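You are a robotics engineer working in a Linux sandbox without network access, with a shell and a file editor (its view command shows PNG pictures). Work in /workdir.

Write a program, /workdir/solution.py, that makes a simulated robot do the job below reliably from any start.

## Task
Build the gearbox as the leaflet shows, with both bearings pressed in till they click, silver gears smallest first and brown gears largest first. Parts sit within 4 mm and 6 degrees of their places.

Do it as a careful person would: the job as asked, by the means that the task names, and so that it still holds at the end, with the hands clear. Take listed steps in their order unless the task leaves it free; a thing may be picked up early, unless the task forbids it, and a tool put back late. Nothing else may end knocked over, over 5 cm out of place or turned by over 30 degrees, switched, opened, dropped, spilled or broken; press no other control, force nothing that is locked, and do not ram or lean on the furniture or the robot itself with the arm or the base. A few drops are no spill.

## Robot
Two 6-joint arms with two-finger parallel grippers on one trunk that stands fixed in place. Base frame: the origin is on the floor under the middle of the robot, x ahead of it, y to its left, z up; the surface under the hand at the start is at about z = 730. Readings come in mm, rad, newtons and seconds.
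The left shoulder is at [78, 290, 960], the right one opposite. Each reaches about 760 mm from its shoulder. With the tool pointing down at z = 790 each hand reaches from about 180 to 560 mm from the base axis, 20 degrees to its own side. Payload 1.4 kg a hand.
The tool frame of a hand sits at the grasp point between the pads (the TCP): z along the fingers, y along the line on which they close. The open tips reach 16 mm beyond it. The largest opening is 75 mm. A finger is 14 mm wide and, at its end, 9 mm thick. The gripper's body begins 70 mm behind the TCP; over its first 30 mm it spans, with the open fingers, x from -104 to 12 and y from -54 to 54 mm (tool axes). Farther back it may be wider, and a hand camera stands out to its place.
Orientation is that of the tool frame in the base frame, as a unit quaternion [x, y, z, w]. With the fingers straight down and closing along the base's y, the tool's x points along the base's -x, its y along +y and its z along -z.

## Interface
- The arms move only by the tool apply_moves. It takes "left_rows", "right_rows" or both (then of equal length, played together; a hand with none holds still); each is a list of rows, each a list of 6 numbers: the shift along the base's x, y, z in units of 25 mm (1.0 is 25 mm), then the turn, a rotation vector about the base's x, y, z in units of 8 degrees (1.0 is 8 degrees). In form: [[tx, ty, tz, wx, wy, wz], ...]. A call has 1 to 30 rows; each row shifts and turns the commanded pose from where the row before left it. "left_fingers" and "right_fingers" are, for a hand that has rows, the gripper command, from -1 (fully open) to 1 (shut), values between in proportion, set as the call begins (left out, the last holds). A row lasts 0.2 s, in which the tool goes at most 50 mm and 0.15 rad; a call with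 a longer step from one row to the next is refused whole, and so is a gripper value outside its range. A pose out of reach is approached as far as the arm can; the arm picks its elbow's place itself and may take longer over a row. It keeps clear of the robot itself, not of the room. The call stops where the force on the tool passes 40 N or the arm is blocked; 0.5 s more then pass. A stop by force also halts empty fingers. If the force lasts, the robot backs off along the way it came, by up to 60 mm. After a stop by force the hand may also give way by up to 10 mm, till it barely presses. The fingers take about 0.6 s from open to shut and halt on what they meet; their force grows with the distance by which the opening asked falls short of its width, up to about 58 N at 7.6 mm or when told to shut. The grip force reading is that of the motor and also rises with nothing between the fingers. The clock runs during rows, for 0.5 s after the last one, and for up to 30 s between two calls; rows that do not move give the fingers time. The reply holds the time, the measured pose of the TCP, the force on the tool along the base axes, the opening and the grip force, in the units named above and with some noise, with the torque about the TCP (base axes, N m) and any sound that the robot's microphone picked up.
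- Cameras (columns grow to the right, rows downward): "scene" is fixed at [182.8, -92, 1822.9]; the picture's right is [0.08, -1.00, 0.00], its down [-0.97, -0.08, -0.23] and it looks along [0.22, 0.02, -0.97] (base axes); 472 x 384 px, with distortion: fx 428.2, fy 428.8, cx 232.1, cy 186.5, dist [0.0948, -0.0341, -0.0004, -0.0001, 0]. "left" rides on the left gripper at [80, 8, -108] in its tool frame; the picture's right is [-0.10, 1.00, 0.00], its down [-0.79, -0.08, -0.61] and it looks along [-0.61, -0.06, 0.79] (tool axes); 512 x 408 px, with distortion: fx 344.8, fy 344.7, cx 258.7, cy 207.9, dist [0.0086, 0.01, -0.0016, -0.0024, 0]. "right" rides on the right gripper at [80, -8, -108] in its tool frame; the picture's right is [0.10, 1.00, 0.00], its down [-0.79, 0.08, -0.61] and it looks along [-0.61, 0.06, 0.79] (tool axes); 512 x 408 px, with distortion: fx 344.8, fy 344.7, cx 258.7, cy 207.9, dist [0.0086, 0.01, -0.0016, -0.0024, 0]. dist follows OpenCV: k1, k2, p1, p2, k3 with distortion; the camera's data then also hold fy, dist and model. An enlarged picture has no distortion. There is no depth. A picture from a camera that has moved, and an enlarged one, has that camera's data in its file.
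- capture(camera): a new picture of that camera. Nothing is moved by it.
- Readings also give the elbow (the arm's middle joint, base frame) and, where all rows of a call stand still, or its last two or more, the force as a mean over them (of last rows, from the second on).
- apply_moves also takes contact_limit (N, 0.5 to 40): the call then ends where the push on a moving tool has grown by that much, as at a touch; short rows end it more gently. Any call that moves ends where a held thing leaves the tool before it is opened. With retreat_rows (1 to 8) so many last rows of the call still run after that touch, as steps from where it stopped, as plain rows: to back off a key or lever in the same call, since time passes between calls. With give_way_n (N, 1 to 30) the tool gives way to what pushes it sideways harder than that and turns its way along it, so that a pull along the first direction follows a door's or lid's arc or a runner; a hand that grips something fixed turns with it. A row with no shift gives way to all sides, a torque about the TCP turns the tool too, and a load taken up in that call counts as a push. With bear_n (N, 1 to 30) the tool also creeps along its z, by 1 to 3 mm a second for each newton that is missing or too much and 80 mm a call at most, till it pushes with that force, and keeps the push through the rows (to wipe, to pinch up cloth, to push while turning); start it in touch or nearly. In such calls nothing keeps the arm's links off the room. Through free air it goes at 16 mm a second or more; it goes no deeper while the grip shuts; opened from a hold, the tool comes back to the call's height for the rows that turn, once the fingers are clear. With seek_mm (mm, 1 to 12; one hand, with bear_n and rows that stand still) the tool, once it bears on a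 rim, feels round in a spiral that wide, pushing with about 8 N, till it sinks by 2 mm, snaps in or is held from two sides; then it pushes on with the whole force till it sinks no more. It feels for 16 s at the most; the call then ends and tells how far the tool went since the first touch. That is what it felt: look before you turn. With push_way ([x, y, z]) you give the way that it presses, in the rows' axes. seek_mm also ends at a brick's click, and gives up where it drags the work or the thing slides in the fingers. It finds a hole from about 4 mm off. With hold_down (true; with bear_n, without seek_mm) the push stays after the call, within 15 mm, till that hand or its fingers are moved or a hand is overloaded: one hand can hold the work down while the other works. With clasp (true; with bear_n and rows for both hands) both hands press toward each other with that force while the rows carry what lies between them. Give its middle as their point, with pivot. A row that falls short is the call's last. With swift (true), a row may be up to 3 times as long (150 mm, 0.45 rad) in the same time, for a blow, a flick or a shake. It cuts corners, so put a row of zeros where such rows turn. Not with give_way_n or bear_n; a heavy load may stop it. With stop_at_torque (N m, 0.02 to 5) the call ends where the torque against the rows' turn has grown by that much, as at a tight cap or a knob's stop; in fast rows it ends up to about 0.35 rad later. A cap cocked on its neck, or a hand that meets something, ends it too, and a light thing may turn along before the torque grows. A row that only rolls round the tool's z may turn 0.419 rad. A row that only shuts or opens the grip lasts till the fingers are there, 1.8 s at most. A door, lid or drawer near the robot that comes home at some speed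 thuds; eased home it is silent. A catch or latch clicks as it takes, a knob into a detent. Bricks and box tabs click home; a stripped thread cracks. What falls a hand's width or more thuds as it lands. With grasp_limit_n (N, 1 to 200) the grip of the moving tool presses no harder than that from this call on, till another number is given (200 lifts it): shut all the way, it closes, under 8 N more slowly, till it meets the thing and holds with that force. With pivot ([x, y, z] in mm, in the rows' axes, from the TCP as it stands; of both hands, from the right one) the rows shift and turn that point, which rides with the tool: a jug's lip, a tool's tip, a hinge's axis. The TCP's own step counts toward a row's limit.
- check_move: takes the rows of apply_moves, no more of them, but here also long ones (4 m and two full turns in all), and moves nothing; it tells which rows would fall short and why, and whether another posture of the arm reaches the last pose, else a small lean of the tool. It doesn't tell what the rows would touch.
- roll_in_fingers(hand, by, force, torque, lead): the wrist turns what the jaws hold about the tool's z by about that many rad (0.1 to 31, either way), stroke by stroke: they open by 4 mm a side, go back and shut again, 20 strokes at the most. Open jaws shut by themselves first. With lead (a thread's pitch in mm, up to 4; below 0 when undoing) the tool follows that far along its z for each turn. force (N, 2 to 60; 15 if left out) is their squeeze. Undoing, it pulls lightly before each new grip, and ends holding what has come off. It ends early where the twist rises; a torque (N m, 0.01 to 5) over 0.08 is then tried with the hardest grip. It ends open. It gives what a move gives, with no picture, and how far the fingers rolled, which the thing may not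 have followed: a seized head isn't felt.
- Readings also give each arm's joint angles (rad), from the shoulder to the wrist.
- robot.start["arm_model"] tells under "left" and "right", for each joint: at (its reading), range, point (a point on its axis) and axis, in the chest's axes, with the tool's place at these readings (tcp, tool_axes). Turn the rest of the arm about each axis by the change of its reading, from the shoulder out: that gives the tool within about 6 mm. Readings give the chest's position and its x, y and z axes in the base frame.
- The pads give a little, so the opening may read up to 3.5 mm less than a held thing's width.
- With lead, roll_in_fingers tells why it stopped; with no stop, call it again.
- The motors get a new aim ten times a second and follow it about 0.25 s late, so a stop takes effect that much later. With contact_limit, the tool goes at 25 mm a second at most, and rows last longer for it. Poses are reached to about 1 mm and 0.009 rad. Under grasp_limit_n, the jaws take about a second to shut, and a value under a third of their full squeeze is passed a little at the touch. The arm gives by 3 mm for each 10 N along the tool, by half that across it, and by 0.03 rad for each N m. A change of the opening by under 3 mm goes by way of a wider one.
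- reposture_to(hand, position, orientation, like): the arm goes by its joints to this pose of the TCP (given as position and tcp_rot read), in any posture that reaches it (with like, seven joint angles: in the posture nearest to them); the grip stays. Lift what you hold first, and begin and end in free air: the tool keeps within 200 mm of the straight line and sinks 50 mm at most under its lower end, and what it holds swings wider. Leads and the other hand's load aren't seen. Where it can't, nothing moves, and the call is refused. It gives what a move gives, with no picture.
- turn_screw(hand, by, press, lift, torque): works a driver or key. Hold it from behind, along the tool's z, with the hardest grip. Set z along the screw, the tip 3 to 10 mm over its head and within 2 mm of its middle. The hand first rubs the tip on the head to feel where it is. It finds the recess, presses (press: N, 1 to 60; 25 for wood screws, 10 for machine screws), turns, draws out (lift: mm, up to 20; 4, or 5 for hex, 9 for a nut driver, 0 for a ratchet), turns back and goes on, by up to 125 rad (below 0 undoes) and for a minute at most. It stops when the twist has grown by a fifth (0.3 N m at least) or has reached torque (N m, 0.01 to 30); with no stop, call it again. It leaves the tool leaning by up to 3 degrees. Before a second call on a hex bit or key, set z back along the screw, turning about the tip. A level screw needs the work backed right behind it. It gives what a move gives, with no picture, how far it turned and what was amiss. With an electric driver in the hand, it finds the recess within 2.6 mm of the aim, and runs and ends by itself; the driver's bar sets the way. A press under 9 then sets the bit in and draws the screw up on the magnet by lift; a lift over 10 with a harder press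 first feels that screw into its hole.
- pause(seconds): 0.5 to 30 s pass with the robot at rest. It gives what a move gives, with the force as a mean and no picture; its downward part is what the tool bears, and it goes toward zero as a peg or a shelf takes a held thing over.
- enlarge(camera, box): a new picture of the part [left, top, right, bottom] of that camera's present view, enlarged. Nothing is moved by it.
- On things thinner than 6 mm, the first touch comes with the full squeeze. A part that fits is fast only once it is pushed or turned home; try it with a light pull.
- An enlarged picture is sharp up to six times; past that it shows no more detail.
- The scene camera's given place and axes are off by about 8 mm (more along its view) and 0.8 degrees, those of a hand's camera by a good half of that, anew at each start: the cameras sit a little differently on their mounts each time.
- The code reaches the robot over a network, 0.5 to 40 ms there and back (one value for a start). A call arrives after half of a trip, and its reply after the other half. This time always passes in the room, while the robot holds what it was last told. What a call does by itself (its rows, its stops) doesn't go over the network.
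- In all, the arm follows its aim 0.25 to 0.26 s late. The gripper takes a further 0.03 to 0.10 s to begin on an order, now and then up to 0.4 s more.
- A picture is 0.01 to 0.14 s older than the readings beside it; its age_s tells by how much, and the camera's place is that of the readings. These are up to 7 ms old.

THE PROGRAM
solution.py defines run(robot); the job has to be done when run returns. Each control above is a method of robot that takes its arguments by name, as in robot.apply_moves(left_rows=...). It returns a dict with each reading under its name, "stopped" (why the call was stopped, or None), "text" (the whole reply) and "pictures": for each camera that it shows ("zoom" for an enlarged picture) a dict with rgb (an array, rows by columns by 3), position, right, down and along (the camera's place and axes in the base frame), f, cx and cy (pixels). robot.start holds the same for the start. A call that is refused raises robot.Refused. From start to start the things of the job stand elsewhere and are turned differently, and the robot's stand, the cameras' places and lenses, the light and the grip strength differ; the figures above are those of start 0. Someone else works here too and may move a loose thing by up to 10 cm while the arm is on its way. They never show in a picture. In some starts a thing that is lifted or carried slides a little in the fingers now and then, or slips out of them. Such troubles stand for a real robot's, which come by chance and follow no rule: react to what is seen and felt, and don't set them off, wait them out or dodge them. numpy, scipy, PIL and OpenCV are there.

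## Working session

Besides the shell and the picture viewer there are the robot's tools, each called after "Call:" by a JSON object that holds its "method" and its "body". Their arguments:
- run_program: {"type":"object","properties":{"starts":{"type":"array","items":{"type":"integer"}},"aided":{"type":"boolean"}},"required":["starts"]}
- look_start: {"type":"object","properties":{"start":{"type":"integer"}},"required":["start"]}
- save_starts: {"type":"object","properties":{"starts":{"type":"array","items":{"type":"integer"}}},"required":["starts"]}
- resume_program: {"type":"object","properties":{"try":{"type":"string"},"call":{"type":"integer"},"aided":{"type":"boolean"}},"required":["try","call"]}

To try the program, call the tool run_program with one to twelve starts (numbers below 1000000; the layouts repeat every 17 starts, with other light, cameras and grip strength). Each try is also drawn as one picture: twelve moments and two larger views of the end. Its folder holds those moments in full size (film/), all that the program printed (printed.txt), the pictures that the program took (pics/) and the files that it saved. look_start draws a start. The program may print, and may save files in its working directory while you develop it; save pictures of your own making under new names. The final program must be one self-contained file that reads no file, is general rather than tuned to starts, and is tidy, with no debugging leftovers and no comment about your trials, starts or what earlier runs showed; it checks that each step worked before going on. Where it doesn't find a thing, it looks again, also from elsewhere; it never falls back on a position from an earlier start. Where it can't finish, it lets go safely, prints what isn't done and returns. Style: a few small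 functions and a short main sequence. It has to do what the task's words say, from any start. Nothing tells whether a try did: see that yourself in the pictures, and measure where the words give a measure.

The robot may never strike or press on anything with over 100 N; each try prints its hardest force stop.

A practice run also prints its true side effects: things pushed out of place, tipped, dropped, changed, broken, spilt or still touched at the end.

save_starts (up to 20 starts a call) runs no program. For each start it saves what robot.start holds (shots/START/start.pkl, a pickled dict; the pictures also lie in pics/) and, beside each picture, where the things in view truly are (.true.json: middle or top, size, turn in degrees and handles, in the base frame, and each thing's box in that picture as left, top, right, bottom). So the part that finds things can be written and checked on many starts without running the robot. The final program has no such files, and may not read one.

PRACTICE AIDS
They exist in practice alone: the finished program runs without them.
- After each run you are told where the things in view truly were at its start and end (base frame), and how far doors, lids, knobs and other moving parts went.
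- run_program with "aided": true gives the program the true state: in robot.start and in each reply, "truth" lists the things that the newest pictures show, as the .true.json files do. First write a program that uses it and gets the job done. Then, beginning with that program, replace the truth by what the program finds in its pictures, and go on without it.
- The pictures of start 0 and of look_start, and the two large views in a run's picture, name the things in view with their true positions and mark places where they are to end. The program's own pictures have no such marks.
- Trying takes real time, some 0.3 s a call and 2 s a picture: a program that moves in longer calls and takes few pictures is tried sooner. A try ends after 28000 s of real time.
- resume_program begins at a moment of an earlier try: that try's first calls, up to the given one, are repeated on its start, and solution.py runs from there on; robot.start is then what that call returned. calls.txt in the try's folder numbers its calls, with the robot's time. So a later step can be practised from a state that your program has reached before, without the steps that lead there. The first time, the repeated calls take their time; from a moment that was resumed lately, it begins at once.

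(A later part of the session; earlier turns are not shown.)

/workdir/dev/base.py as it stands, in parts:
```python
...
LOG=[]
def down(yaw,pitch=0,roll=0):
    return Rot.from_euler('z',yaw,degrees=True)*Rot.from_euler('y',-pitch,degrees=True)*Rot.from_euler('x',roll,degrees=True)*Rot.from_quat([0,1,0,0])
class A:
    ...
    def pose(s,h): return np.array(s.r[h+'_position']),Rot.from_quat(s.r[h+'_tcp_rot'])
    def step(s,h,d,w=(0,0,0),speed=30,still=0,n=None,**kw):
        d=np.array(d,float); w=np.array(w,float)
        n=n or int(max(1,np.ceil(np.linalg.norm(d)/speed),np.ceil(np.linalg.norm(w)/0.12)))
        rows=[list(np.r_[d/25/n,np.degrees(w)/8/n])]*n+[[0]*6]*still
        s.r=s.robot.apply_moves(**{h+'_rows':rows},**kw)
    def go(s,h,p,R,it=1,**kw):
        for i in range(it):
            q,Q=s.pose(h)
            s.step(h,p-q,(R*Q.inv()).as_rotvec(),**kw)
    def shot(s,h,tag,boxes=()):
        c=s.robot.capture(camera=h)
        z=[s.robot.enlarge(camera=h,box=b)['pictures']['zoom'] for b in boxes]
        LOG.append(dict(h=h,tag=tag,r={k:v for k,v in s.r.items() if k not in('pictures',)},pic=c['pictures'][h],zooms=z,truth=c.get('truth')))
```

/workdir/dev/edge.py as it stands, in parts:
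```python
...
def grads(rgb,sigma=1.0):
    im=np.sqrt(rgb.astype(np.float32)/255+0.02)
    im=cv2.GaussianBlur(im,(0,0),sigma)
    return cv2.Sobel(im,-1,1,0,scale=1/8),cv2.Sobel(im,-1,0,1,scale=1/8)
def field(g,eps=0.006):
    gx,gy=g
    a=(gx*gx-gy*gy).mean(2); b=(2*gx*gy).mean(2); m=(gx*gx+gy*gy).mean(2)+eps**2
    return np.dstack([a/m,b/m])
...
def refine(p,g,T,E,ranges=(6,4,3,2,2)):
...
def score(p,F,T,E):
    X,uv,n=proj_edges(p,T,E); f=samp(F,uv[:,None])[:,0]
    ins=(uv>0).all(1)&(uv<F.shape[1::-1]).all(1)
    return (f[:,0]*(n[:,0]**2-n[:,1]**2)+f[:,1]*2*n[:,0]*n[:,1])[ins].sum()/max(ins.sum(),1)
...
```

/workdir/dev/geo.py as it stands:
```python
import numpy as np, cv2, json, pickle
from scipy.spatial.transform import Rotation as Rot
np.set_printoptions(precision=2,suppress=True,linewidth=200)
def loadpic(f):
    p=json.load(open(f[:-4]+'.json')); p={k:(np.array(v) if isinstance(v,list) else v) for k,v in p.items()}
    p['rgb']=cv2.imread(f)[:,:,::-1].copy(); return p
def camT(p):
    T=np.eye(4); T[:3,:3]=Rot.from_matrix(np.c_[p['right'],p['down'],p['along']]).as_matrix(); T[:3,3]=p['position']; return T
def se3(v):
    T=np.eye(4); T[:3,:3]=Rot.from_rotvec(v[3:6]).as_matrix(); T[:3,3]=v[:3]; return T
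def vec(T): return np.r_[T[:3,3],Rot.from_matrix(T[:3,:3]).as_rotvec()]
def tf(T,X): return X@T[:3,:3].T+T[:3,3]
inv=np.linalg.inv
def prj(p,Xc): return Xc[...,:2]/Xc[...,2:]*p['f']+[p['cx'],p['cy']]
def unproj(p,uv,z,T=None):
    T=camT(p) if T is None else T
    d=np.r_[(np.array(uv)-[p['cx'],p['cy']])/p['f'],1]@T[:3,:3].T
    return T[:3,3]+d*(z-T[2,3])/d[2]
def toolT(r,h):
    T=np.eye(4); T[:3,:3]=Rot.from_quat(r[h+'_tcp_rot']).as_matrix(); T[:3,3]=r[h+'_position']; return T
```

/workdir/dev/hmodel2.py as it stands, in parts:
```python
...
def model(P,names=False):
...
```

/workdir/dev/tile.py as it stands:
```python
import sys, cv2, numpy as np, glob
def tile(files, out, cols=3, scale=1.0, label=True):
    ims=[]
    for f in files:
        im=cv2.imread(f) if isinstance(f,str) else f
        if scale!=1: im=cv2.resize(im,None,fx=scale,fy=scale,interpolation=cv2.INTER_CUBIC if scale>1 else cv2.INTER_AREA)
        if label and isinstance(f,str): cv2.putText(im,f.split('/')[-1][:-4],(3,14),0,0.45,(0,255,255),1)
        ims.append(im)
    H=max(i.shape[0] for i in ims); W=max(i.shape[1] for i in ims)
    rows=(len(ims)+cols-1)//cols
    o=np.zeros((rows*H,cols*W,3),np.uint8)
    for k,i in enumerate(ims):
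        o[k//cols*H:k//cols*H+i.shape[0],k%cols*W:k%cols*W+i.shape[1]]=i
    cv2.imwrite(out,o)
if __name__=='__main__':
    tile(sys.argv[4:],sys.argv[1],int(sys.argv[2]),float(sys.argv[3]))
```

View /workdir/dev/t.png

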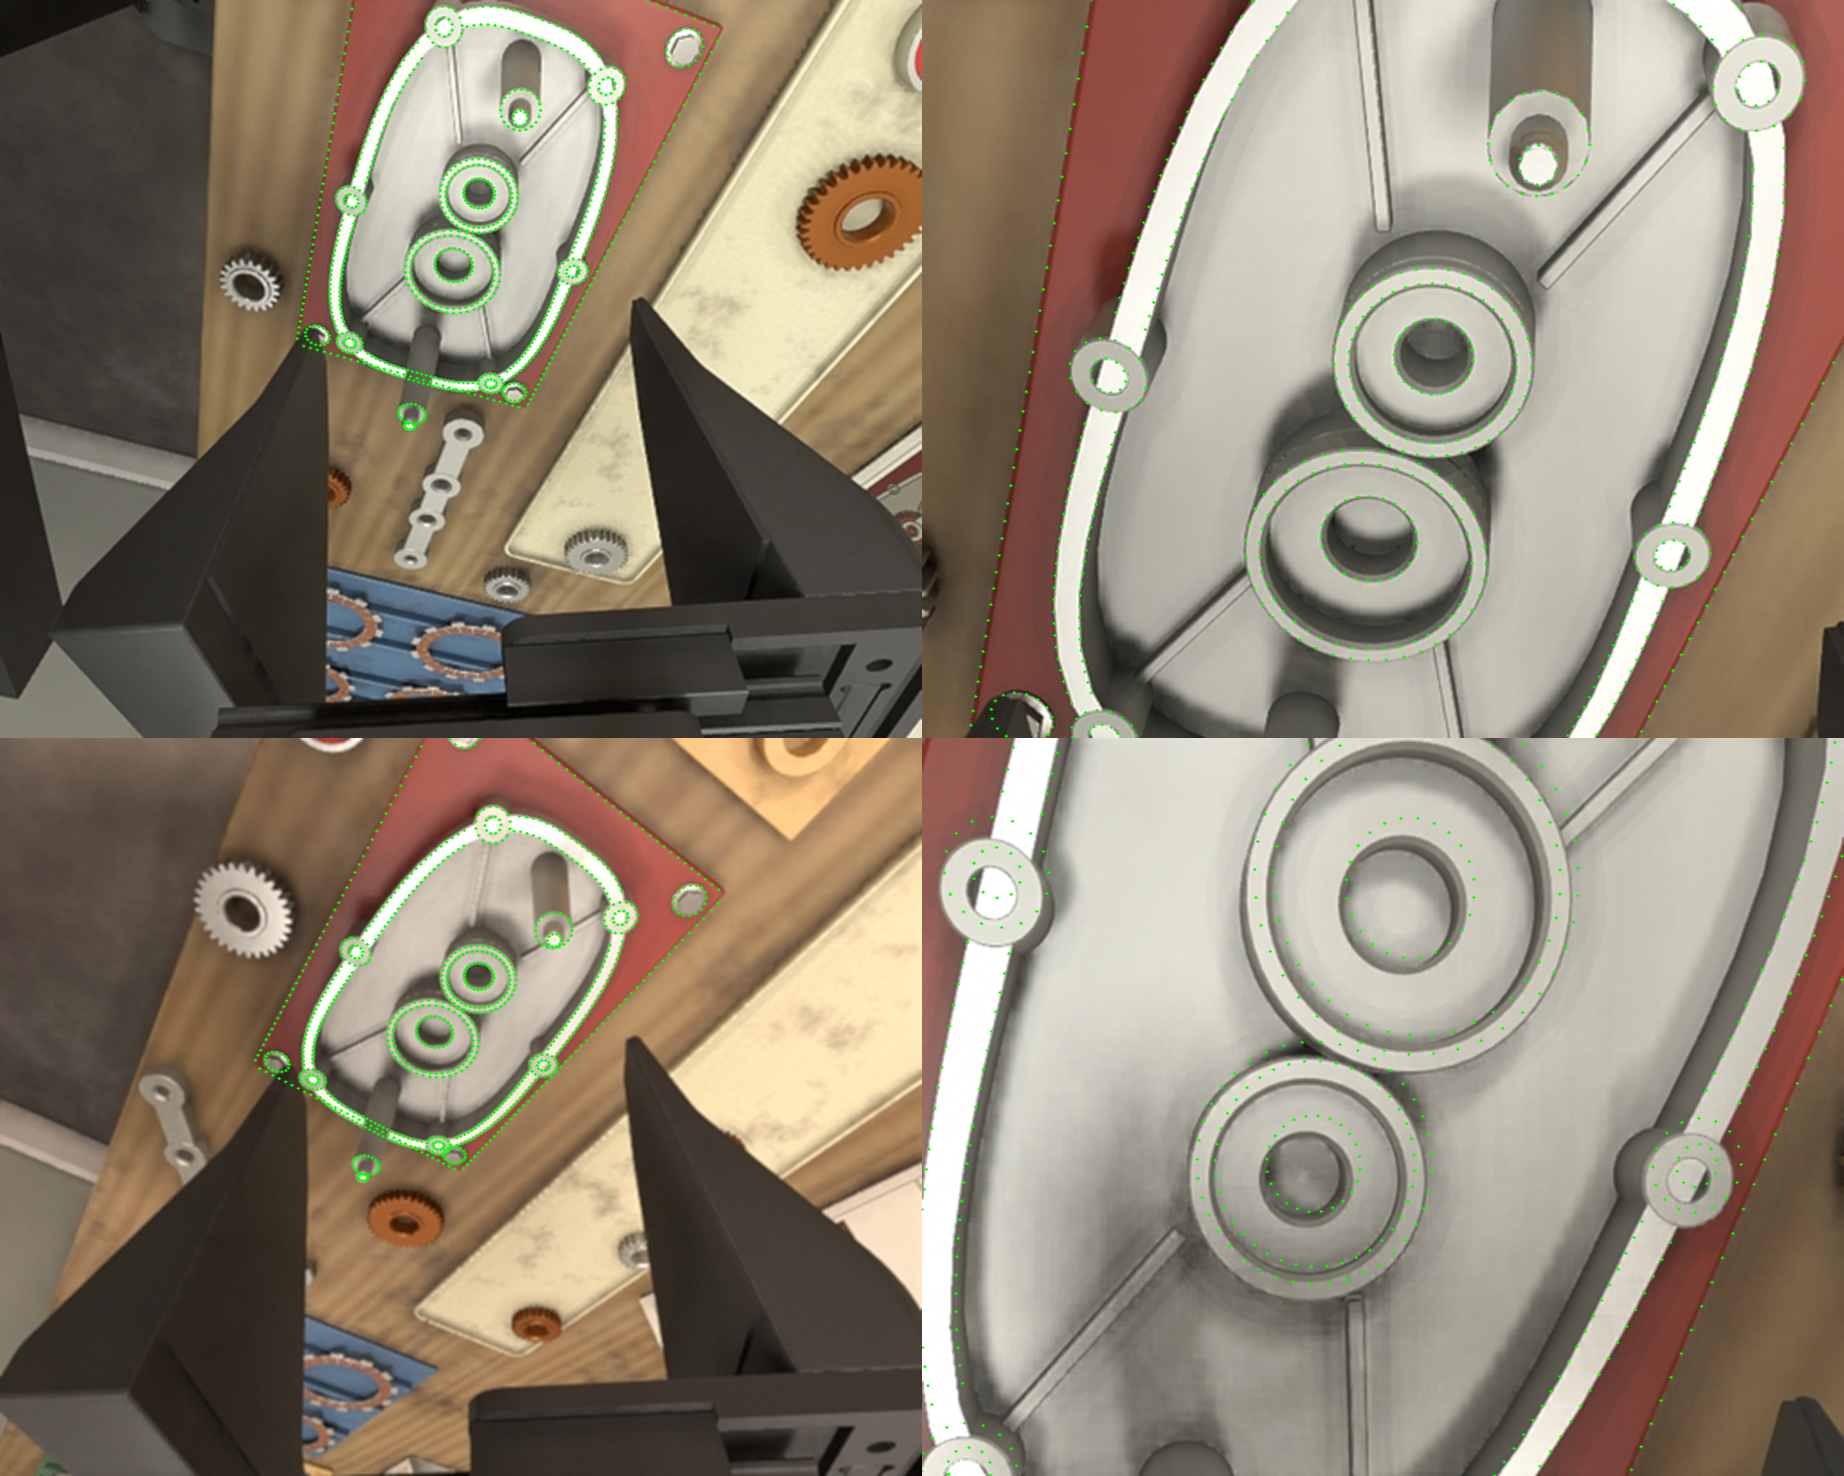

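```bash
cd /workdir/dev; cat > t5.py <<'E'
from hmodel2 import *
P=pickle.load(open('P2.pkl','rb')); E=model(P); V=pickle.load(open('V.pkl','rb')); out=[]
for s in (0,1,12):
    D=pickle.load(open(f'/workdir/runs/007_start{s}/log.pkl','rb')); H=se3([D['H'][0],D['H'][1],730,0,0,0])
    for v in V:
        if v['s']!=s: continue
        L=D['log'][v['i']]; z=L['zooms']; h=L['h']
        g=grads(z[0]['rgb'],0.8); T0=refine(z[0],g,v['T'],E,(8,6,5,4,3,3,2,2)); s0=score(z[0],field(g),T0,E)
        g=grads(z[1]['rgb'],1.0); T1=refine(z[1],g,T0,E,(16,12,8,6,4,3,3)); s1=score(z[1],field(g),T1,E)
        tool=toolT(L['r'],h); mount=inv(tool)@camT(L['pic'])
        t0=H@inv(T0)@inv(mount); t1=H@inv(T1)@inv(mount); rd=camT(z[0])@inv(mount); rd1=camT(z[1])@inv(mount)
        df=lambda a,b:np.r_[a[:3,3]-b[:3,3],np.degrees(Rot.from_matrix(a[:3,:3]@b[:3,:3].T).as_rotvec())]
        out.append(dict(s=s,h=h,i=v['i'],T=T0,q=L['r'][h+'_joint angles'],read=rd,sc=s0,r=L['r'],am=D['start']['arm_model'][h],mount=mount,H=H))
        if s==0 or (s==1 and v['i']>9 and v['i']<24): print(s,h[0],v['i'],'%.2f %.2f'%(s0,s1),'err',df(t0,rd).round(1),'z1-z0',df(t1,t0).round(1),'rd',df(rd,tool)[:3].round(1),df(rd1,rd)[:3].round(1))
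pickle.dump(out,open('K.pkl','wb'))
E
time python3 t5.py
```

```text
0 l 0 0.81 0.93 err [ 0.1  8.   2.6  1.9 -1.1 -0.8] z1-z0 [-0.8  0.3 -0.  -0.  -0.1 -0. ] rd [-0. -0.  0.] [-0.  0. -0.]
0 l 1 0.82 0.95 err [-0.3  4.6  1.5  1.1 -1.2 -0.9] z1-z0 [-0.3  0.   0.5  0.3 -0.2 -0.2] rd [-0.   0.1 -0. ] [0.1 0.1 0.1]
0 l 2 0.80 0.91 err [-0.2  4.8  1.8  2.3 -0.8 -1.1] z1-z0 [-0.7  0.4 -0.5 -0.2 -0.2 -0.1] rd [-0.  0. -0.] [-0.  0. -0.]
0 l 3 0.80 0.91 err [ 0.6  4.1  1.5  1.9 -1.1 -1.2] z1-z0 [-0.8  0.3 -0.4 -0.1 -0.2 -0. ] rd [-0.2  0.2  0. ] [-0.1  0.   0.1]
0 l 4 0.77 0.92 err [ 3.   8.   3.5  1.8 -1.6 -0.9] z1-z0 [ 1.1  0.7 -0.5 -0.1  0.5  0. ] rd [-0.  0.  0.] [-0.  0. -0.]
0 l 5 0.79 0.93 err [ 6.7  2.6  0.9  0.7 -1.8 -1.9] z1-z0 [-0.1  1.6  0.2  0.2  0.4  0.4] rd [-0.2  0.2  0.1] [-0.1  0.2  0.1]
0 l 6 0.78 0.94 err [ 1.6  4.2  2.8  1.6 -1.4 -1.7] z1-z0 [ 0.5  0.6 -0.1 -0.1  0.3  0. ] rd [-0.1 -0.  -0. ] [ 0. -0. -0.]
0 l 7 0.76 0.94 err [ 2.3  4.2  2.1  1.5 -1.4 -1.4] z1-z0 [ 0.4  0.3  0.1 -0.   0.2  0. ] rd [ 0. -0. -0.] [0. 0. 0.]
0 l 8 0.80 0.95 err [ 1.3  4.9  2.   1.8 -1.5 -1.5] z1-z0 [ 0.6  0.7 -0.3 -0.2  0.3  0. ] rd [-0. -0.  0.] [-0.1 -0.  -0. ]
0 l 9 0.78 0.95 err [ 1.4  5.   1.9  1.7 -1.5 -1.4] z1-z0 [ 0.4  0.6 -0.2 -0.1  0.3  0. ] rd [-0. -0.  0.] [0. 0. 0.]
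0 l 10 0.86 0.95 err [ 1.4  6.6  0.7  2.2 -1.2 -1.2] z1-z0 [ 0.1  0.5  0.3  0.   0.1 -0.1] rd [ 0. -0.  0.] [ 0. -0.  0.]
0 l 11 0.84 0.95 err [-0.   7.9  1.9  2.1 -1.1 -1.2] z1-z0 [ 0.2  0.3  0.   0.1  0.1 -0. ] rd [ 0.  -0.  -0.1] [-0.   0.  -0.1]
0 l 12 0.84 0.96 err [ 1.6  9.9  0.8  2.3 -1.3 -1. ] z1-z0 [-0.3  0.3  0.3  0.1 -0.  -0. ] rd [ 0. -0.  0.] [ 0. -0.  0.]
0 l 13 0.85 0.96 err [ 0.4  7.2 -0.9  2.  -1.2 -1. ] z1-z0 [-0.1  0.   0.3  0.2  0.  -0. ] rd [ 0.  0. -0.] [-0.  0.  0.]
0 l 14 0.86 0.94 err [ 1.4  7.8  1.3  2.  -1.3 -0.9] z1-z0 [ 0.   0.6  0.3 -0.   0.1 -0.1] rd [-0.  0. -0.] [-0.  0. -0.]
0 l 15 0.84 0.96 err [-0.3  8.1 -0.4  2.2 -1.2 -1.3] z1-z0 [-0.1  0.3  0.3  0.1  0.  -0.1] rd [-0.  0.  0.] [ 0.  -0.1  0. ]
0 r 16 0.76 0.90 err [-1.2  5.7 -8.9  1.6 -0.4 -0.6] z1-z0 [ 0.2 -0.9  0.3  0.2 -0.   0. ] rd [ 0.  -0.1  0.1] [ 0.1 -0.  -0. ]
0 r 17 0.75 0.92 err [-0.3  5.6 -6.2  1.2 -0.9 -0.4] z1-z0 [ 0.5 -0.3 -0.1  0.1  0.   0. ] rd [-0.   0.  -0.1] [-0. -0.  0.]
0 r 18 0.77 0.93 err [ 0.3  8.4 -8.8  2.1 -0.8  0.1] z1-z0 [ 0.  -1.4  0.5 -0.1 -0.1 -0.1] rd [-0.1 -0.2  0.1] [1.4 0.3 0.5]
0 r 19 0.76 0.94 err [ 0.1  4.7 -7.1  1.6 -0.5 -0.3] z1-z0 [ 0.  -0.6  0.2  0.2 -0.1 -0.1] rd [0.  0.  0.1] [ 0. -0. -0.]
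0 r 20 0.77 0.94 err [-1.6  3.9 -7.5  1.6 -0.7 -0. ] z1-z0 [-0.2 -0.6  0.3  0.1 -0.2 -0.1] rd [ 0.  0. -0.] [ 0.  0. -0.]
0 r 21 0.77 0.94 err [ 0.2  5.4 -8.2  1.5 -0.6 -0.5] z1-z0 [ 0.6 -0.7 -0.3  0.3  0.1  0. ] rd [-0. -0. -0.] [ 0. -0. -0.]
0 r 22 0.77 0.90 err [ -1.1   4.5 -11.5   0.9   0.2  -0.3] z1-z0 [-0.3 -0.5  0.2  0.3 -0.2 -0. ] rd [ 0.  -0.   0.1] [0. 0. 0.]
0 r 23 0.81 0.93 err [ -0.1   4.6 -10.1   1.5   0.   -0.1] z1-z0 [ 0.1 -0.2  0.4  0.1 -0.1  0. ] rd [-0.1 -0.2 -0. ] [-0.1 -0.  -0. ]
0 r 24 0.78 0.94 err [ 0.3  3.5 -6.3  1.2 -0.5 -0.2] z1-z0 [-0.  -0.2  0.2 -0.1 -0.1 -0. ] rd [ 0.   0.  -0.1] [0. 0. 0.]
0 r 25 0.78 0.92 err [ 2.4  4.  -8.3  1.7 -0.7  0.2] z1-z0 [-0.6 -0.5  0.3 -0.2 -0.1 -0.2] rd [-0.2 -0.1  0.1] [-0.1 -0.2  0.1]
0 r 26 0.76 0.87 err [ 0.6  4.  -7.7  1.2  0.  -0.3] z1-z0 [-0.7 -0.2  0.4 -0.1 -0.4 -0.1] rd [-0.   0.1  0. ] [-0.  0.  0.]
0 r 27 0.80 0.88 err [-2.4  5.5 -6.8  1.1 -0.2 -0.1] z1-z0 [ 0.6 -0.1  0.4 -0.1  0.1  0. ] rd [0. 0. 0.] [0.1 0.  0. ]
0 r 28 0.77 0.89 err [-0.9  3.8 -6.   1.1 -0.1 -0.1] z1-z0 [-0.4  0.   0.2 -0.2 -0.3 -0.1] rd [0. 0. 0.] [0. 0. 0.]
0 r 29 0.80 0.88 err [ 0.3  3.9 -5.8  1.3 -0.4 -0.2] z1-z0 [ 0.2 -0.5  0.4 -0.  -0.  -0. ] rd [ 0. -0. -0.] [-0.1 -0.  -0. ]
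0 r 30 0.77 0.92 err [-1.6  5.1 -7.9  1.  -0.5 -0.1] z1-z0 [ 0.1 -0.5  0.3  0.  -0.1  0. ] rd [0. 0. 0.] [-0.   0.  -0.1]
0 r 31 0.79 0.89 err [ 0.2  4.7 -6.4  1.2 -0.4 -0.1] z1-z0 [ 0.2 -0.1  0.4 -0.1 -0.  -0. ] rd [-0. -0.  0.] [ 0.1 -0.  -0. ]
1 l 10 0.79 0.91 err [ 0.   7.7 -5.1  1.  -0.1  3. ] z1-z0 [-0.5  0.6 -0.2 -0.1 -0.  -0.1] rd [-0.   0.1 -0. ] [-0.  0. -0.]
1 l 11 0.78 0.90 err [-1.4  7.8 -6.2  1.   0.1  2.9] z1-z0 [-0.3  0.5 -0.1 -0.2 -0.1 -0.1] rd [ 0.3 -0.1 -0. ] [ 0.1 -0.   0. ]
1 l 12 0.79 0.91 err [ 0.6  8.8 -5.8  0.9 -0.1  2.9] z1-z0 [-0.3  0.4 -0.1 -0.1 -0.  -0.1] rd [ 0.  -0.  -0.1] [0.  0.1 0. ]
1 l 13 0.79 0.92 err [-0.3  8.1 -5.6  1.   0.   3. ] z1-z0 [-0.3  0.4 -0.1 -0.  -0.1 -0.1] rd [ 0.   0.1 -0. ] [ 0.1 -0.  -0. ]
1 l 14 0.79 0.91 err [ 1.  10.2 -5.   1.   0.   2.9] z1-z0 [-0.5  0.1  0.   0.  -0.  -0. ] rd [-0. -0.  0.] [ 0.1 -0.  -0.1]
1 l 15 0.79 0.92 err [ 0.2 10.  -5.5  0.9  0.2  2.9] z1-z0 [-0.5  0.3 -0.1 -0.  -0.1 -0.1] rd [ 0.1 -0.  -0. ] [-0. -0. -0.]
1 r 16 0.85 0.93 err [ -8.7   7.4 -13.1   1.5   1.2  -0.8] z1-z0 [-0.1 -0.4  0.1  0.2 -0.2 -0.1] rd [ 0. -0. -0.] [-0.  0.  0.]
1 r 17 0.79 0.95 err [-9.7 11.1 -9.3  1.5  0.3 -0.2] z1-z0 [ 0.8 -0.4 -0.3  0.1  0.2 -0. ] rd [-0.1  0.1  0. ] [-0.   0.1  0. ]
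1 r 18 0.82 0.97 err [-10.6   8.4 -15.    2.3   1.   -0.8] z1-z0 [ 0.1 -1.1  0.8 -0.6  0.1 -0.1] rd [-0.4 -2.2  1.9] [-1.5  0.1  0.8]
1 r 19 0.83 0.97 err [ -9.5   4.9 -14.4   1.9   1.1  -1.2] z1-z0 [ 0.4  0.4 -0.3 -0.2  0.1 -0. ] rd [-0.1 -0.1  0.1] [-0.1 -0.  -0. ]
1 r 20 0.83 0.96 err [ -9.5   6.2 -13.6   1.8   1.1  -0.9] z1-z0 [ 0.1  0.5 -0.2 -0.2 -0.1 -0. ] rd [-0.1 -0.1 -0. ] [0.  0.  0.1]
1 r 21 0.80 0.96 err [ -9.7   9.3 -10.8   1.5   0.6  -0.6] z1-z0 [ 0.6 -0.4 -0.1  0.1  0.1  0. ] rd [-0.  0.  0.] [0.1 0.  0. ]
1 r 22 0.83 0.96 err [ -8.9   4.8 -14.5   0.6   1.4  -0.4] z1-z0 [-0.5 -0.6 -0.   0.3 -0.3 -0. ] rd [ 0. -0. -0.] [0. 0. 0.]
1 r 23 0.84 0.97 err [ -9.    5.6 -15.4   1.8   1.5  -1. ] z1-z0 [-0.7  0.7 -0.4 -0.4 -0.3 -0.1] rd [-0.1 -0.2  0.1] [-0.1 -0.1  0.1]
real	0m10.960s
user	0m10.734s
sys	0m0.400s
```

```bash
cd /workdir; rm runs/007_*/pics/*; cat > solution.py <<'E'
import sys; sys.path.insert(0,'/workdir/dev')
from base import *
def zoomat(robot,cam,p,X,half):
    d=np.asarray(X,float)-p['position']; z=d@p['along']
    u,v=p['cx']+p['f']*(d@p['right'])/z,p['cy']+p['f']*(d@p['down'])/z; s=half*p['f']/z
    H,W=p['rgb'].shape[:2]
    return robot.enlarge(camera=cam,box=[int(max(0,u-s*1.25)),int(max(0,v-s)),int(min(W,u+s*1.25)),int(min(H,v+s))])['pictures']['zoom']
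def run(robot):
    a=A(robot); rng=np.random.default_rng(1); sc=robot.start['pictures']['scene']; S=[]
    T={t['name']:t for t in robot.start['truth']}
    for yaw in (0,-90,60):
        a.go('left',np.array([380,200,900.]),down(yaw),still=3)
        S.append((a.r,zoomat(robot,'scene',sc,[380,200,990],140),zoomat(robot,'scene',sc,[380,200,915],50)))
    for f in (-1,-0.5,0,0.5,1):
        a.step('left',[0,0,0],left_fingers=f,still=4)
        a.shot('left','fing',[[140,110,380,300]])
    a.step('left',[0,0,0],left_fingers=-1,still=4)
    for n,t in T.items():
        if not any(k in n for k in('silver','brown','bearing','bridge')): continue
        C=np.array(t['centre']); h='left' if C[1]>0 else 'right'; sg=1 if h=='left' else -1
        d=C[:2]-[60,sg*300]; az=np.degrees(np.arctan2(d[1],d[0])); r=np.linalg.norm(d)
        for k in range(3):
            R=down(az+(-40,0,40)[k],(0,25,0)[k] if r<520 else (10,30,10)[k])
            v=R.apply([-0.4,0,0.92]); c=R.apply([80,0,-108])
            z=(870 if 'shaft' in n else 830)
            cam=C+v*((z+c[2]-C[2])/v[2]); P=cam-c
            if k==0:
                q,Q=a.pose(h); a.step(h,[0,0,920-q[2]]); a.go(h,np.r_[P[:2],920],R)
            a.go(h,P,R,still=3)
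            a.shot(h,n); LOG[-1]['zooms']=[zoomat(robot,h,LOG[-1]['pic'],C,110 if 'bridge' in n else 55)]; LOG[-1]['t']=t
        q,Q=a.pose(h); a.step(h,[0,0,930-q[2]]); a.go(h,np.array([350,sg*330,930.]),down(0))
    pickle.dump(dict(log=LOG,start=robot.start,S=S),open('log.pkl','wb'))
E
```

```text
(no output)
```

Call:
{"method": "run_program", "body": {"starts": [6,5], "aided": true}}

```text
start 6: the program ran to its end; ended at 184 s after 168 calls; force stops 0; side effects: none; picture: runs/008_start6/film.png
truly, at the start (base frame, mm): silver gear shaft middle [609.0, 208.0, 773.0], turned -156.0 degrees; small silver gear middle [573.0, -141.0, 740.0], turned 139.0 degrees; medium silver gear middle [467.0, -42.0, 739.0], turned -34.0 degrees; large silver gear middle [548.0, 68.0, 740.0], turned 91.0 degrees; brown gear shaft middle [288.0, -148.0, 769.0], turned 175.0 degrees; large brown gear middle [371.0, -196.0, 736.0], turned -114.0 degrees; medium brown gear middle [398.0, 342.0, 736.0], turned -178.0 degrees; small brown gear middle [528.0, -297.0, 736.0], turned -99.0 degrees; shaft bridge middle [445.0, -245.0, 736.0], turned -97.0 degrees; small red-sealed bearing middle [478.0, 333.0, 734.0], turned -119.0 degrees; large red-sealed bearing middle [454.0, 24.0, 743.0], turned 70.0 degrees; shaft block middle [375.0, 203.0, 742.0], turned -90.0 degrees; long gear tray middle [571.0, 20.0, 735.0], turned -88.0 degrees; cork clutch disc middle [368.0, -435.0, 744.0], turned -90.0 degrees; cork clutch disc middle [512.0, -435.0, 744.0], turned -62.0 degrees
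truly, at the end (base frame, mm): silver gear shaft middle [609.0, 208.0, 773.0], turned -156.0 degrees; small silver gear middle [573.0, -141.0, 740.0], turned 139.0 degrees; medium silver gear middle [467.0, -42.0, 739.0], turned -34.0 degrees; large silver gear middle [548.0, 68.0, 740.0], turned 91.0 degrees; brown gear shaft middle [288.0, -148.0, 769.0], turned 175.0 degrees; large brown gear middle [371.0, -196.0, 736.0], turned -114.0 degrees; medium brown gear middle [398.0, 342.0, 736.0], turned -178.0 degrees; small brown gear middle [528.0, -297.0, 736.0], turned -99.0 degrees; shaft bridge middle [445.0, -245.0, 736.0], turned -97.0 degrees; small red-sealed bearing middle [478.0, 333.0, 734.0], turned -119.0 degrees; large red-sealed bearing middle [454.0, 24.0, 743.0], turned 70.0 degrees; cork clutch disc middle [368.0, -435.0, 744.0], turned -90.0 degrees; shaft block middle [375.0, 203.0, 742.0], turned -90.0 degrees; black spring cap middle [440.0, 460.0, 739.0], turned -90.0 degrees; cork clutch disc middle [512.0, -435.0, 744.0], turned -62.0 degrees; ribbed drain board middle [440.0, -507.0, 736.0], turned -90.0 degrees

start 5: the program ran to its end; ended at 184 s after 168 calls; force stops 0; side effects: none; picture: runs/008_start5/film.png
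truly, at the start (base frame, mm): silver gear shaft middle [450.0, 55.0, 746.0], turned 74.0 degrees; small silver gear middle [250.0, 279.0, 736.0], turned 58.0 degrees; medium silver gear middle [301.0, -304.0, 736.0], turned 152.0 degrees; large silver gear middle [510.0, -290.0, 740.0], turned 103.0 degrees; brown gear shaft middle [311.0, -167.0, 777.0], turned -44.0 degrees; large brown gear middle [495.0, 92.0, 740.0], turned 114.0 degrees; medium brown gear middle [465.0, 172.0, 740.0], turned 60.0 degrees; small brown gear middle [487.0, -47.0, 740.0], turned 12.0 degrees; shaft bridge middle [231.0, -162.0, 736.0], turned 93.0 degrees; small red-sealed bearing middle [225.0, 203.0, 734.0], turned 145.0 degrees; large red-sealed bearing middle [226.0, 32.0, 736.0], turned -75.0 degrees; yellow bump stop middle [290.0, 430.0, 741.0], turned -90.0 degrees; black spring cap middle [390.0, 410.0, 739.0], turned -90.0 degrees; spring collar middle [290.0, 660.0, 739.0], turned -90.0 degrees; red shock spring middle [460.0, 650.0, 787.0], turned -90.0 degrees; long gear tray middle [498.0, -71.0, 735.0], turned -89.0 degrees
truly, at the end (base frame, mm): silver gear shaft middle [450.0, 55.0, 746.0], turned 74.0 degrees; medium silver gear middle [301.0, -304.0, 736.0], turned 152.0 degrees; large silver gear middle [510.0, -290.0, 740.0], turned 103.0 degrees; brown gear shaft middle [311.0, -167.0, 777.0], turned -44.0 degrees; large brown gear middle [495.0, 92.0, 740.0], turned 114.0 degrees; medium brown gear middle [465.0, 172.0, 740.0], turned 60.0 degrees; small brown gear middle [487.0, -47.0, 740.0], turned 12.0 degrees; shaft bridge middle [231.0, -162.0, 736.0], turned 93.0 degrees; small red-sealed bearing middle [225.0, 203.0, 734.0], turned 145.0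 degrees; large red-sealed bearing middle [226.0, 32.0, 736.0], turned -75.0 degrees; black spring cap middle [390.0, 410.0, 739.0], turned -90.0 degrees; cork clutch disc middle [318.0, -485.0, 744.0], turned -90.0 degrees; shaft block middle [325.0, 153.0, 742.0], turned -90.0 degrees; cork clutch disc middle [462.0, -485.0, 744.0], turned -62.0 degrees; ribbed drain board middle [390.0, -557.0, 736.0], turned -90.0 degrees; cork clutch disc middle [318.0, -629.0, 744.0], turned -76.0 degrees
```

```bash
cd /workdir; python3 dev/tile.py dev/t.png 4 0.9 $(ls runs/008_start6/pics/*_zoom.png | head -11); python3 dev/tile.py dev/t2.png 7 0.52 $(ls runs/008_start6/pics/*_zoom.png | tail -33)
```

```text
(no output)
```

View /workdir/dev/t.png

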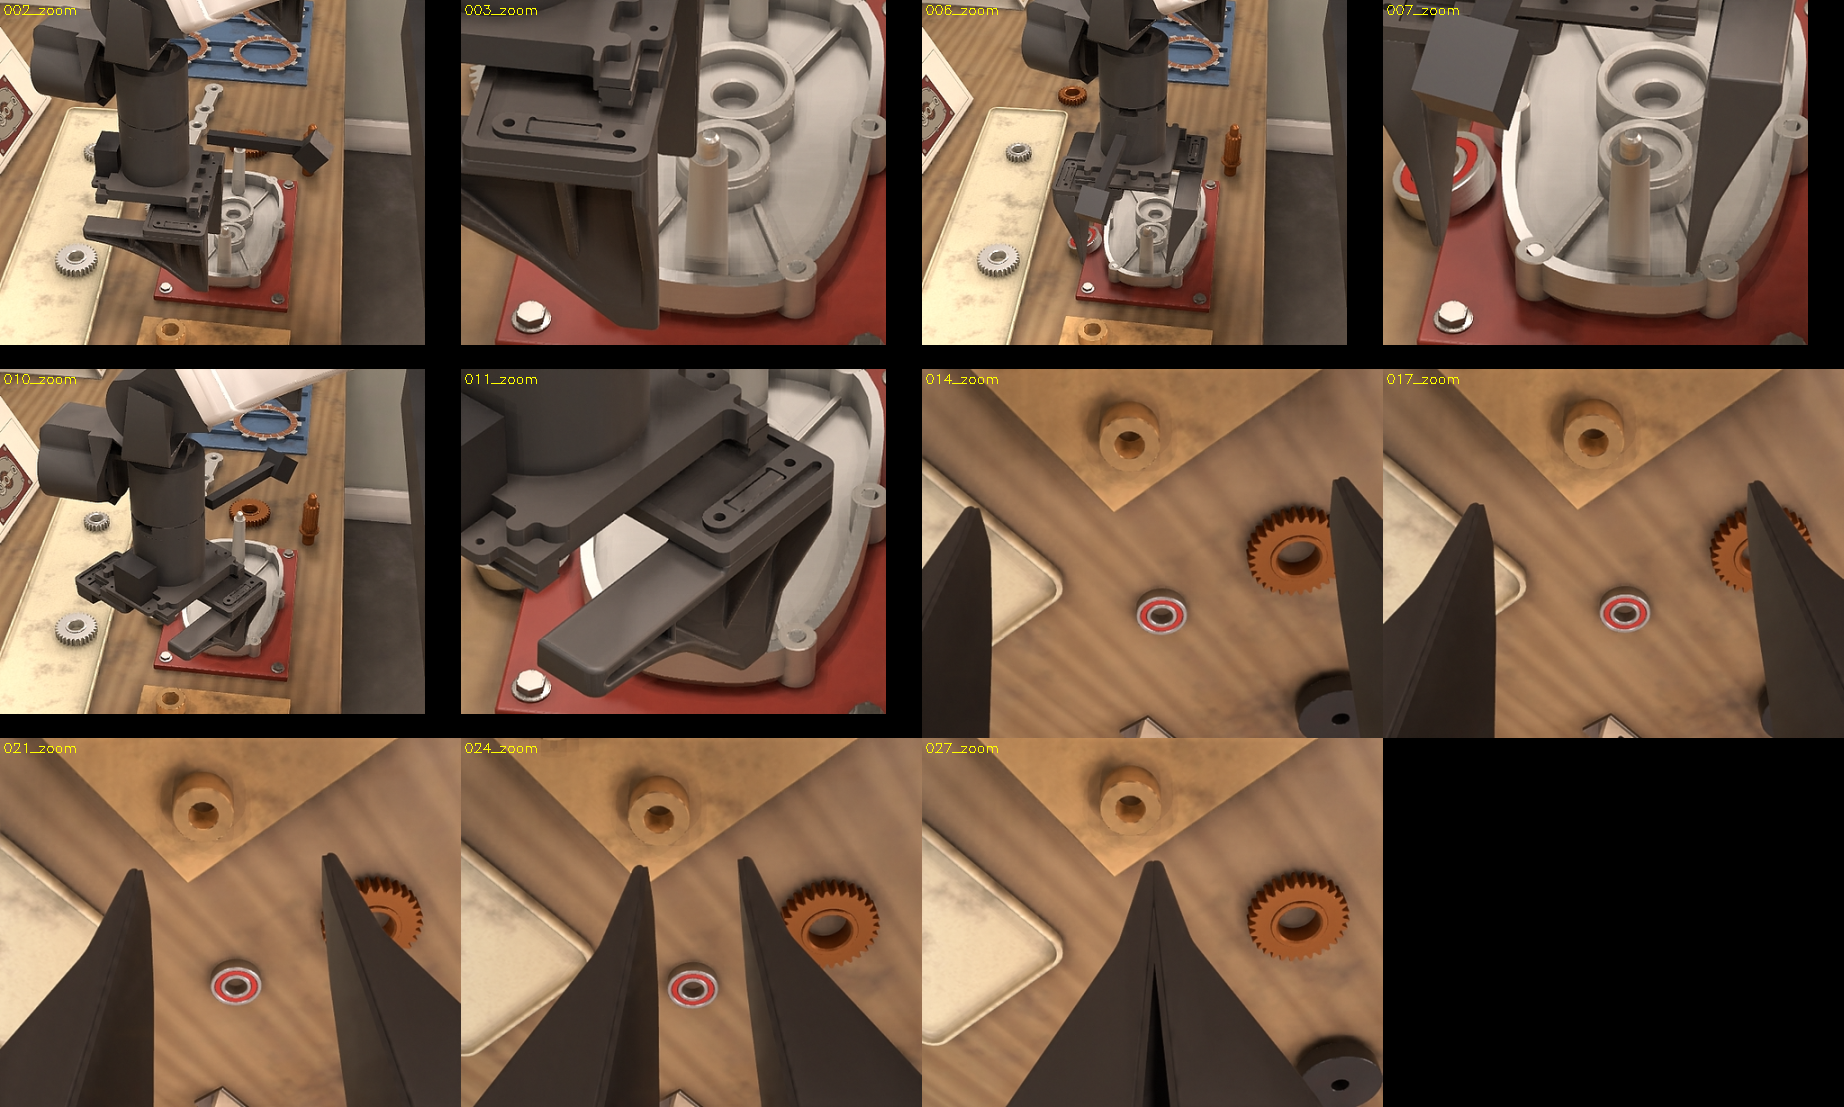

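View /workdir/dev/t2.png

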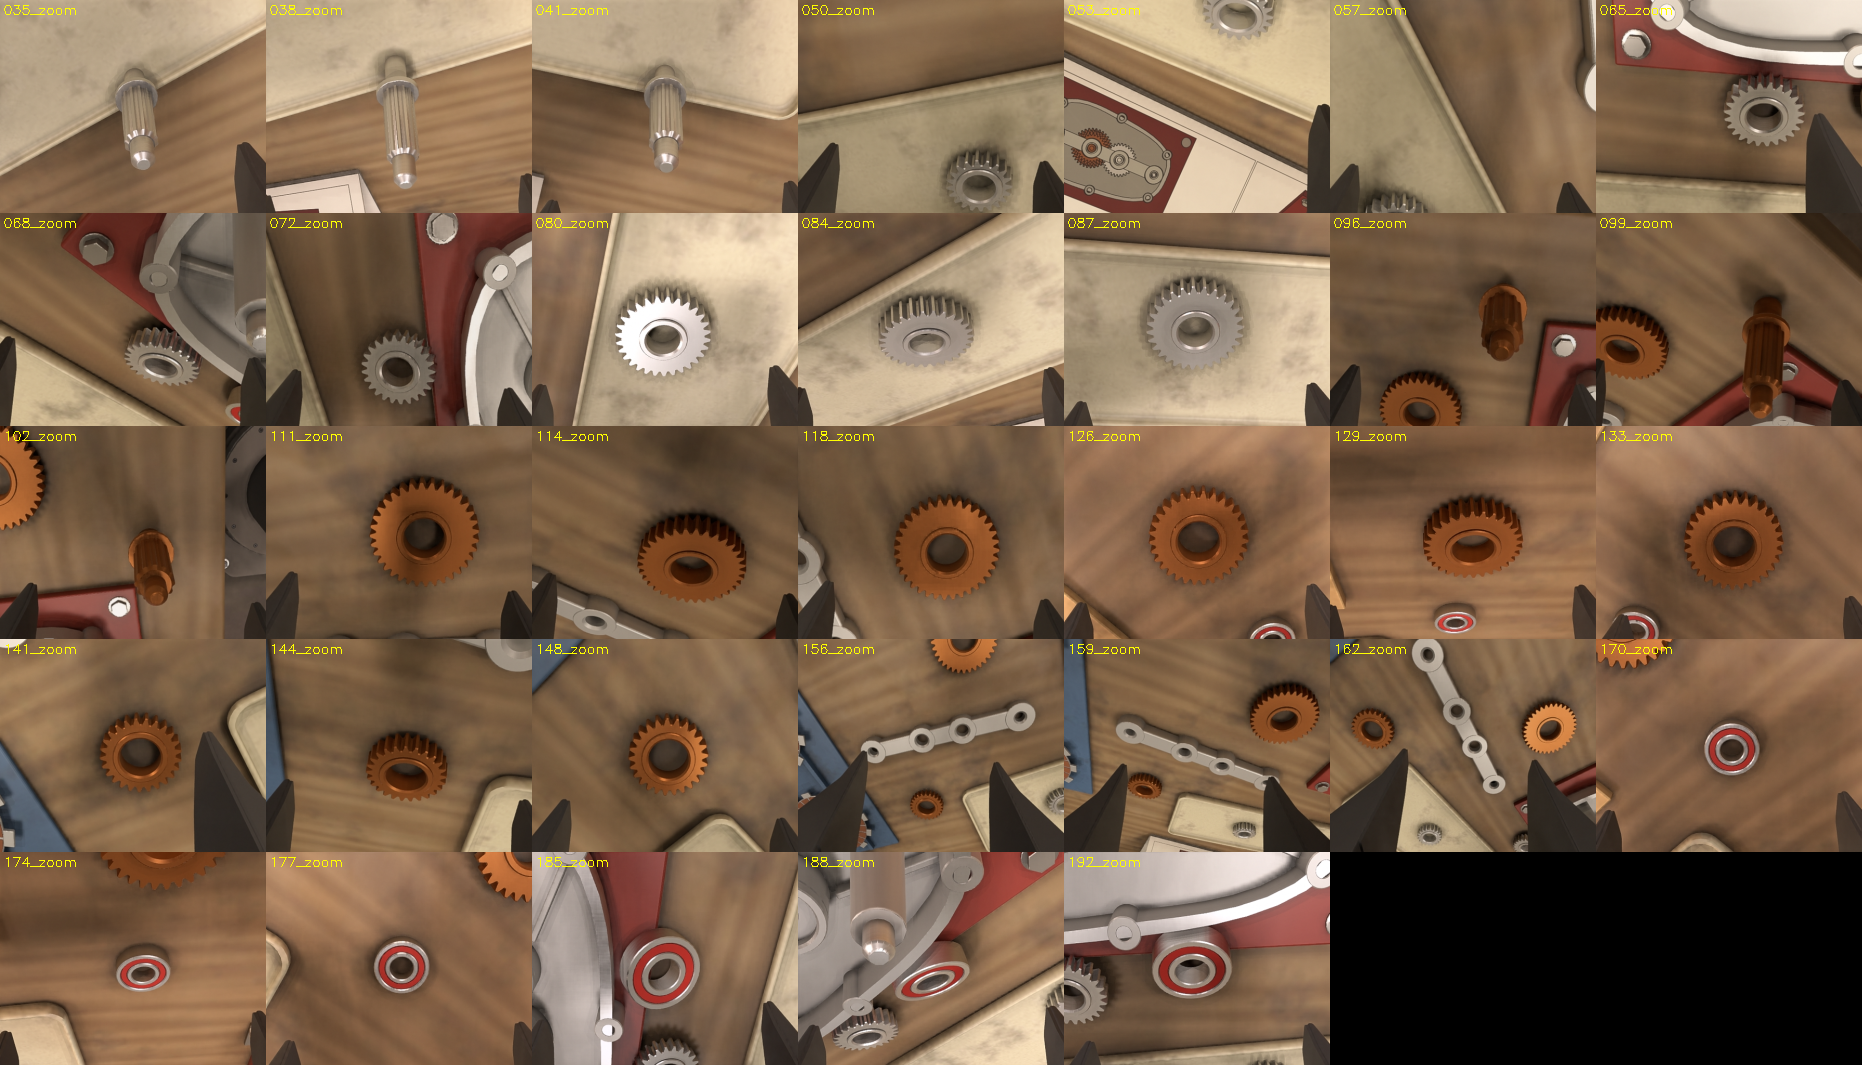

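```bash
cd /workdir/dev; cat > t6.py <<'E'
from geo import *
D=pickle.load(open('/workdir/runs/008_start6/log.pkl','rb'))
for L in D['log'][5:14]:
    h=L['h']; z=L['zooms'][0]
    print(L['tag'],h,L['r'][h+'_position'],L['r']['stopped'],L['r'][h+'_joint angles'],L['pic']['position'],z['position']-L['pic']['position'],prj(z,tf(inv(camT(z)),np.array(L['t']['centre']))),z['f'],L['r'][h+'_force'])
print(D['log'][8]['r']['text'])
E
python3 t6.py; sed -n 38,52p ../runs/008_start6/calls.txt; cd ..; python3 dev/tile.py dev/t.png 3 1 runs/008_start6/pics/0{49,52,56}_right.png
```

```text
silver gear shaft left [537.8, 223.8, 911.0] None [0.161, 1.107, 0.0, 0.391, 1.52, 1.51, -0.265] [ 457.4  272.5 1007.2] [ 0.   0.1 -0.1] [256.64 207.03] 1044.4 [3.5, -0.3, -0.2]
silver gear shaft left [530.4, 219.5, 871.0] None [0.166, 0.548, 0.0, 1.602, 0.466, 1.559, -0.023] [412.5 251.  924. ] [0. 0. 0.] [256.86 205.75] 906.1 [2.5, -0.3, -0.8]
silver gear shaft left [579.8, 198.1, 873.7] None [0.187, 1.199, 0.0, 0.361, 1.351, 1.693, 0.581] [480.1 167.5 958.7] [-0.1  0.   0.2] [255.36 204.85] 822.1 [-2.4, 0.1, 0.5]
small silver gear right [555.2, -131.2, 823.8] None [0.307, 1.239, 0.0, 0.48, 1.279, 1.677, 0.702] [ 460.9 -101.7  915.3] [0. 0. 0.] [256.61 204.33] 765.3 [-5.6, -2.4, -2.3]
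small silver gear right [468.1, -176.8, 832.1] None [0.342, 0.522, 0.0, 1.778, 0.445, 1.705, 0.042] [ 355.4 -204.1  901.9] [0.1 0.  0. ] [256.24 206.57] 1031.6 [2.4, 1.1, -0.7]
small silver gear right [566.2, -156.9, 834.1] None [0.291, 1.237, 0.0, 0.445, 1.3, 1.452, -0.702] [ 516.5 -243.1  923.8] [ 0.2  0.1 -0.2] [256.94 203.92] 778.6 [-4.3, -0.3, 0.5]
medium silver gear right [438.5, -52.2, 833.6] None [0.518, 1.114, 0.0, 0.728, 1.395, 1.567, 0.658] [365.8 -43.8 947.5] [0. 0. 0.] [257.09 204.62] 856.9 [-1.9, -2.2, 0.0]
medium silver gear right [409.0, -81.1, 827.6] None [0.578, 0.485, 0.0, 1.852, 0.415, 1.62, 0.026] [ 312.8 -142.1  897.9] [0. 0. 0.] [256.13 205.06] 887.6 [3.1, 2.1, -0.5]
medium silver gear right [466.0, -46.1, 831.7] None [0.609, 1.136, 0.0, 0.67, 1.33, 1.557, -0.651] [ 449.8 -124.5  937.4] [0. 0. 0.] [256.48 204.87] 771.8 [-3.6, -2.0, -1.0]
time: 42.5
left_position: [349.5, 330.7, 925.0]
left_tcp_rot: [-0.006, 1.0, 0.012, -0.003]
left_force: [-0.2, -0.3, -0.2]
left_mean force: [-0.19, -0.43, -0.82]
left_wrist_torque: [0.04, -0.02, 0.02]
left_width: 74.8
left_gripper_force: 0.1
left_joint angles: [-0.08, 0.264, 0.0, 1.745, 1.138, 1.595, -0.068]
left_elbow: [149.4, 308.4, 1215.7]
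right_position: [555.2, -131.2, 823.8]
right_tcp_rot: [0.199, 0.976, -0.012, 0.089]
right_force: [-5.6, -2.4, -2.3]
right_mean force: [-5.65, -2.0, -1.43]
right_wrist_torque: [0.23, -0.58, 0.04]
right_width: 75.0
right_gripper_force: 0.1
right_joint angles: [0.307, 1.239, 0.0, 0.48, 1.279, 1.677, 0.702]
right_elbow: [314.7, -218.2, 1047.4]
right joints allow a turn about the tool's z of: [1.222, -0.175]
chest position: [-0.3, -0.7, 959.7]
chest axes: [[1.0, 0.0, 0.0], [0.0, 1.0, 0.0], [0.0, 0.0, 1.0]]
38 37.3 s apply_moves
39 38.6 s apply_moves
40 40.6 s apply_moves
41 42.5 s apply_moves
42 42.5 s capture
43 42.5 s enlarge
44 45.0 s apply_moves
45 45.1 s capture
46 45.1 s enlarge
47 47.8 s apply_moves
48 47.8 s capture
49 47.8 s enlarge
50 48.5 s apply_moves
51 51.2 s apply_moves
52 52.7 s apply_moves
```

View /workdir/dev/t.png

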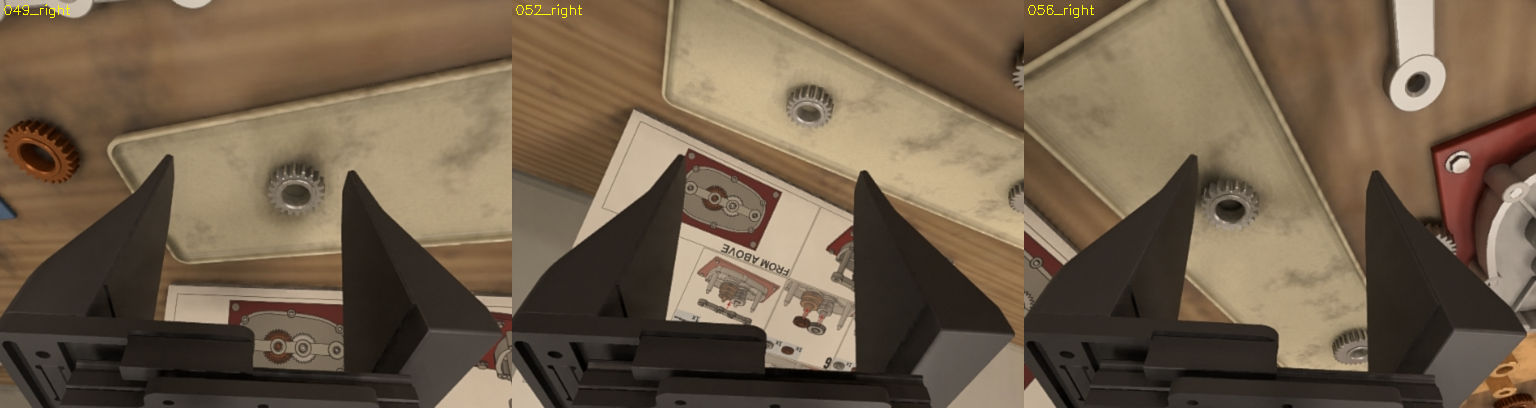

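```bash
cd /workdir/dev; cat > t6.py <<'E'
from geo import *
D=pickle.load(open('/workdir/runs/008_start6/log.pkl','rb'))
for L,uv in zip(D['log'][8:11],((296,190),(297,107),(206,205))):
    h=L['h']; p=L['pic']
    print(L['t']['centre'],[t['centre'] for t in L['truth'] if t['name']==L['tag']],unproj(p,uv,747),prj(p,tf(inv(camT(p)),np.array(L['t']['centre']))), vec(inv(toolT(L['r'],h))@camT(p)))
E
python3 t6.py
```

```text
[573.0, -141.0, 740.0] [[573.0, -141.0, 740.0]] [ 628.64 -128.72  747.  ] [254.1  122.88] [  80.4    -8.57 -107.69   -0.53   -0.48    1.42]
[573.0, -141.0, 740.0] [[573.0, -141.0, 740.0]] [ 494.21 -154.08  747.  ] [270.69 172.4 ] [  79.12   -5.97 -109.65   -0.53   -0.48    1.41]
[573.0, -141.0, 740.0] [[573.0, -141.0, 740.0]] [649.98 -85.84 747.  ] [262.64 105.7 ] [  79.87   -6.   -107.39   -0.53   -0.48    1.42]
```

```bash
cd /workdir; cat > solution.py <<'E'
import sys; sys.path.insert(0,'/workdir/dev')
from base import *
def run(robot):
    a=A(robot); out=[]
    for k in range(3):
        c=robot.capture(camera='right'); s=robot.enlarge(camera='scene',box=[100,0,350,200])
        out.append((a.r,c['pictures']['right'],s['pictures']['zoom']))
        print(a.r['time'],a.r['right_position'],a.r['right_joint angles'],c['pictures']['right']['age_s'],c['pictures']['right']['position'],c['text'])
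        a.r=robot.pause(seconds=2)
    pickle.dump(out,open('log.pkl','wb'))
E
```

```text
(no output)
```

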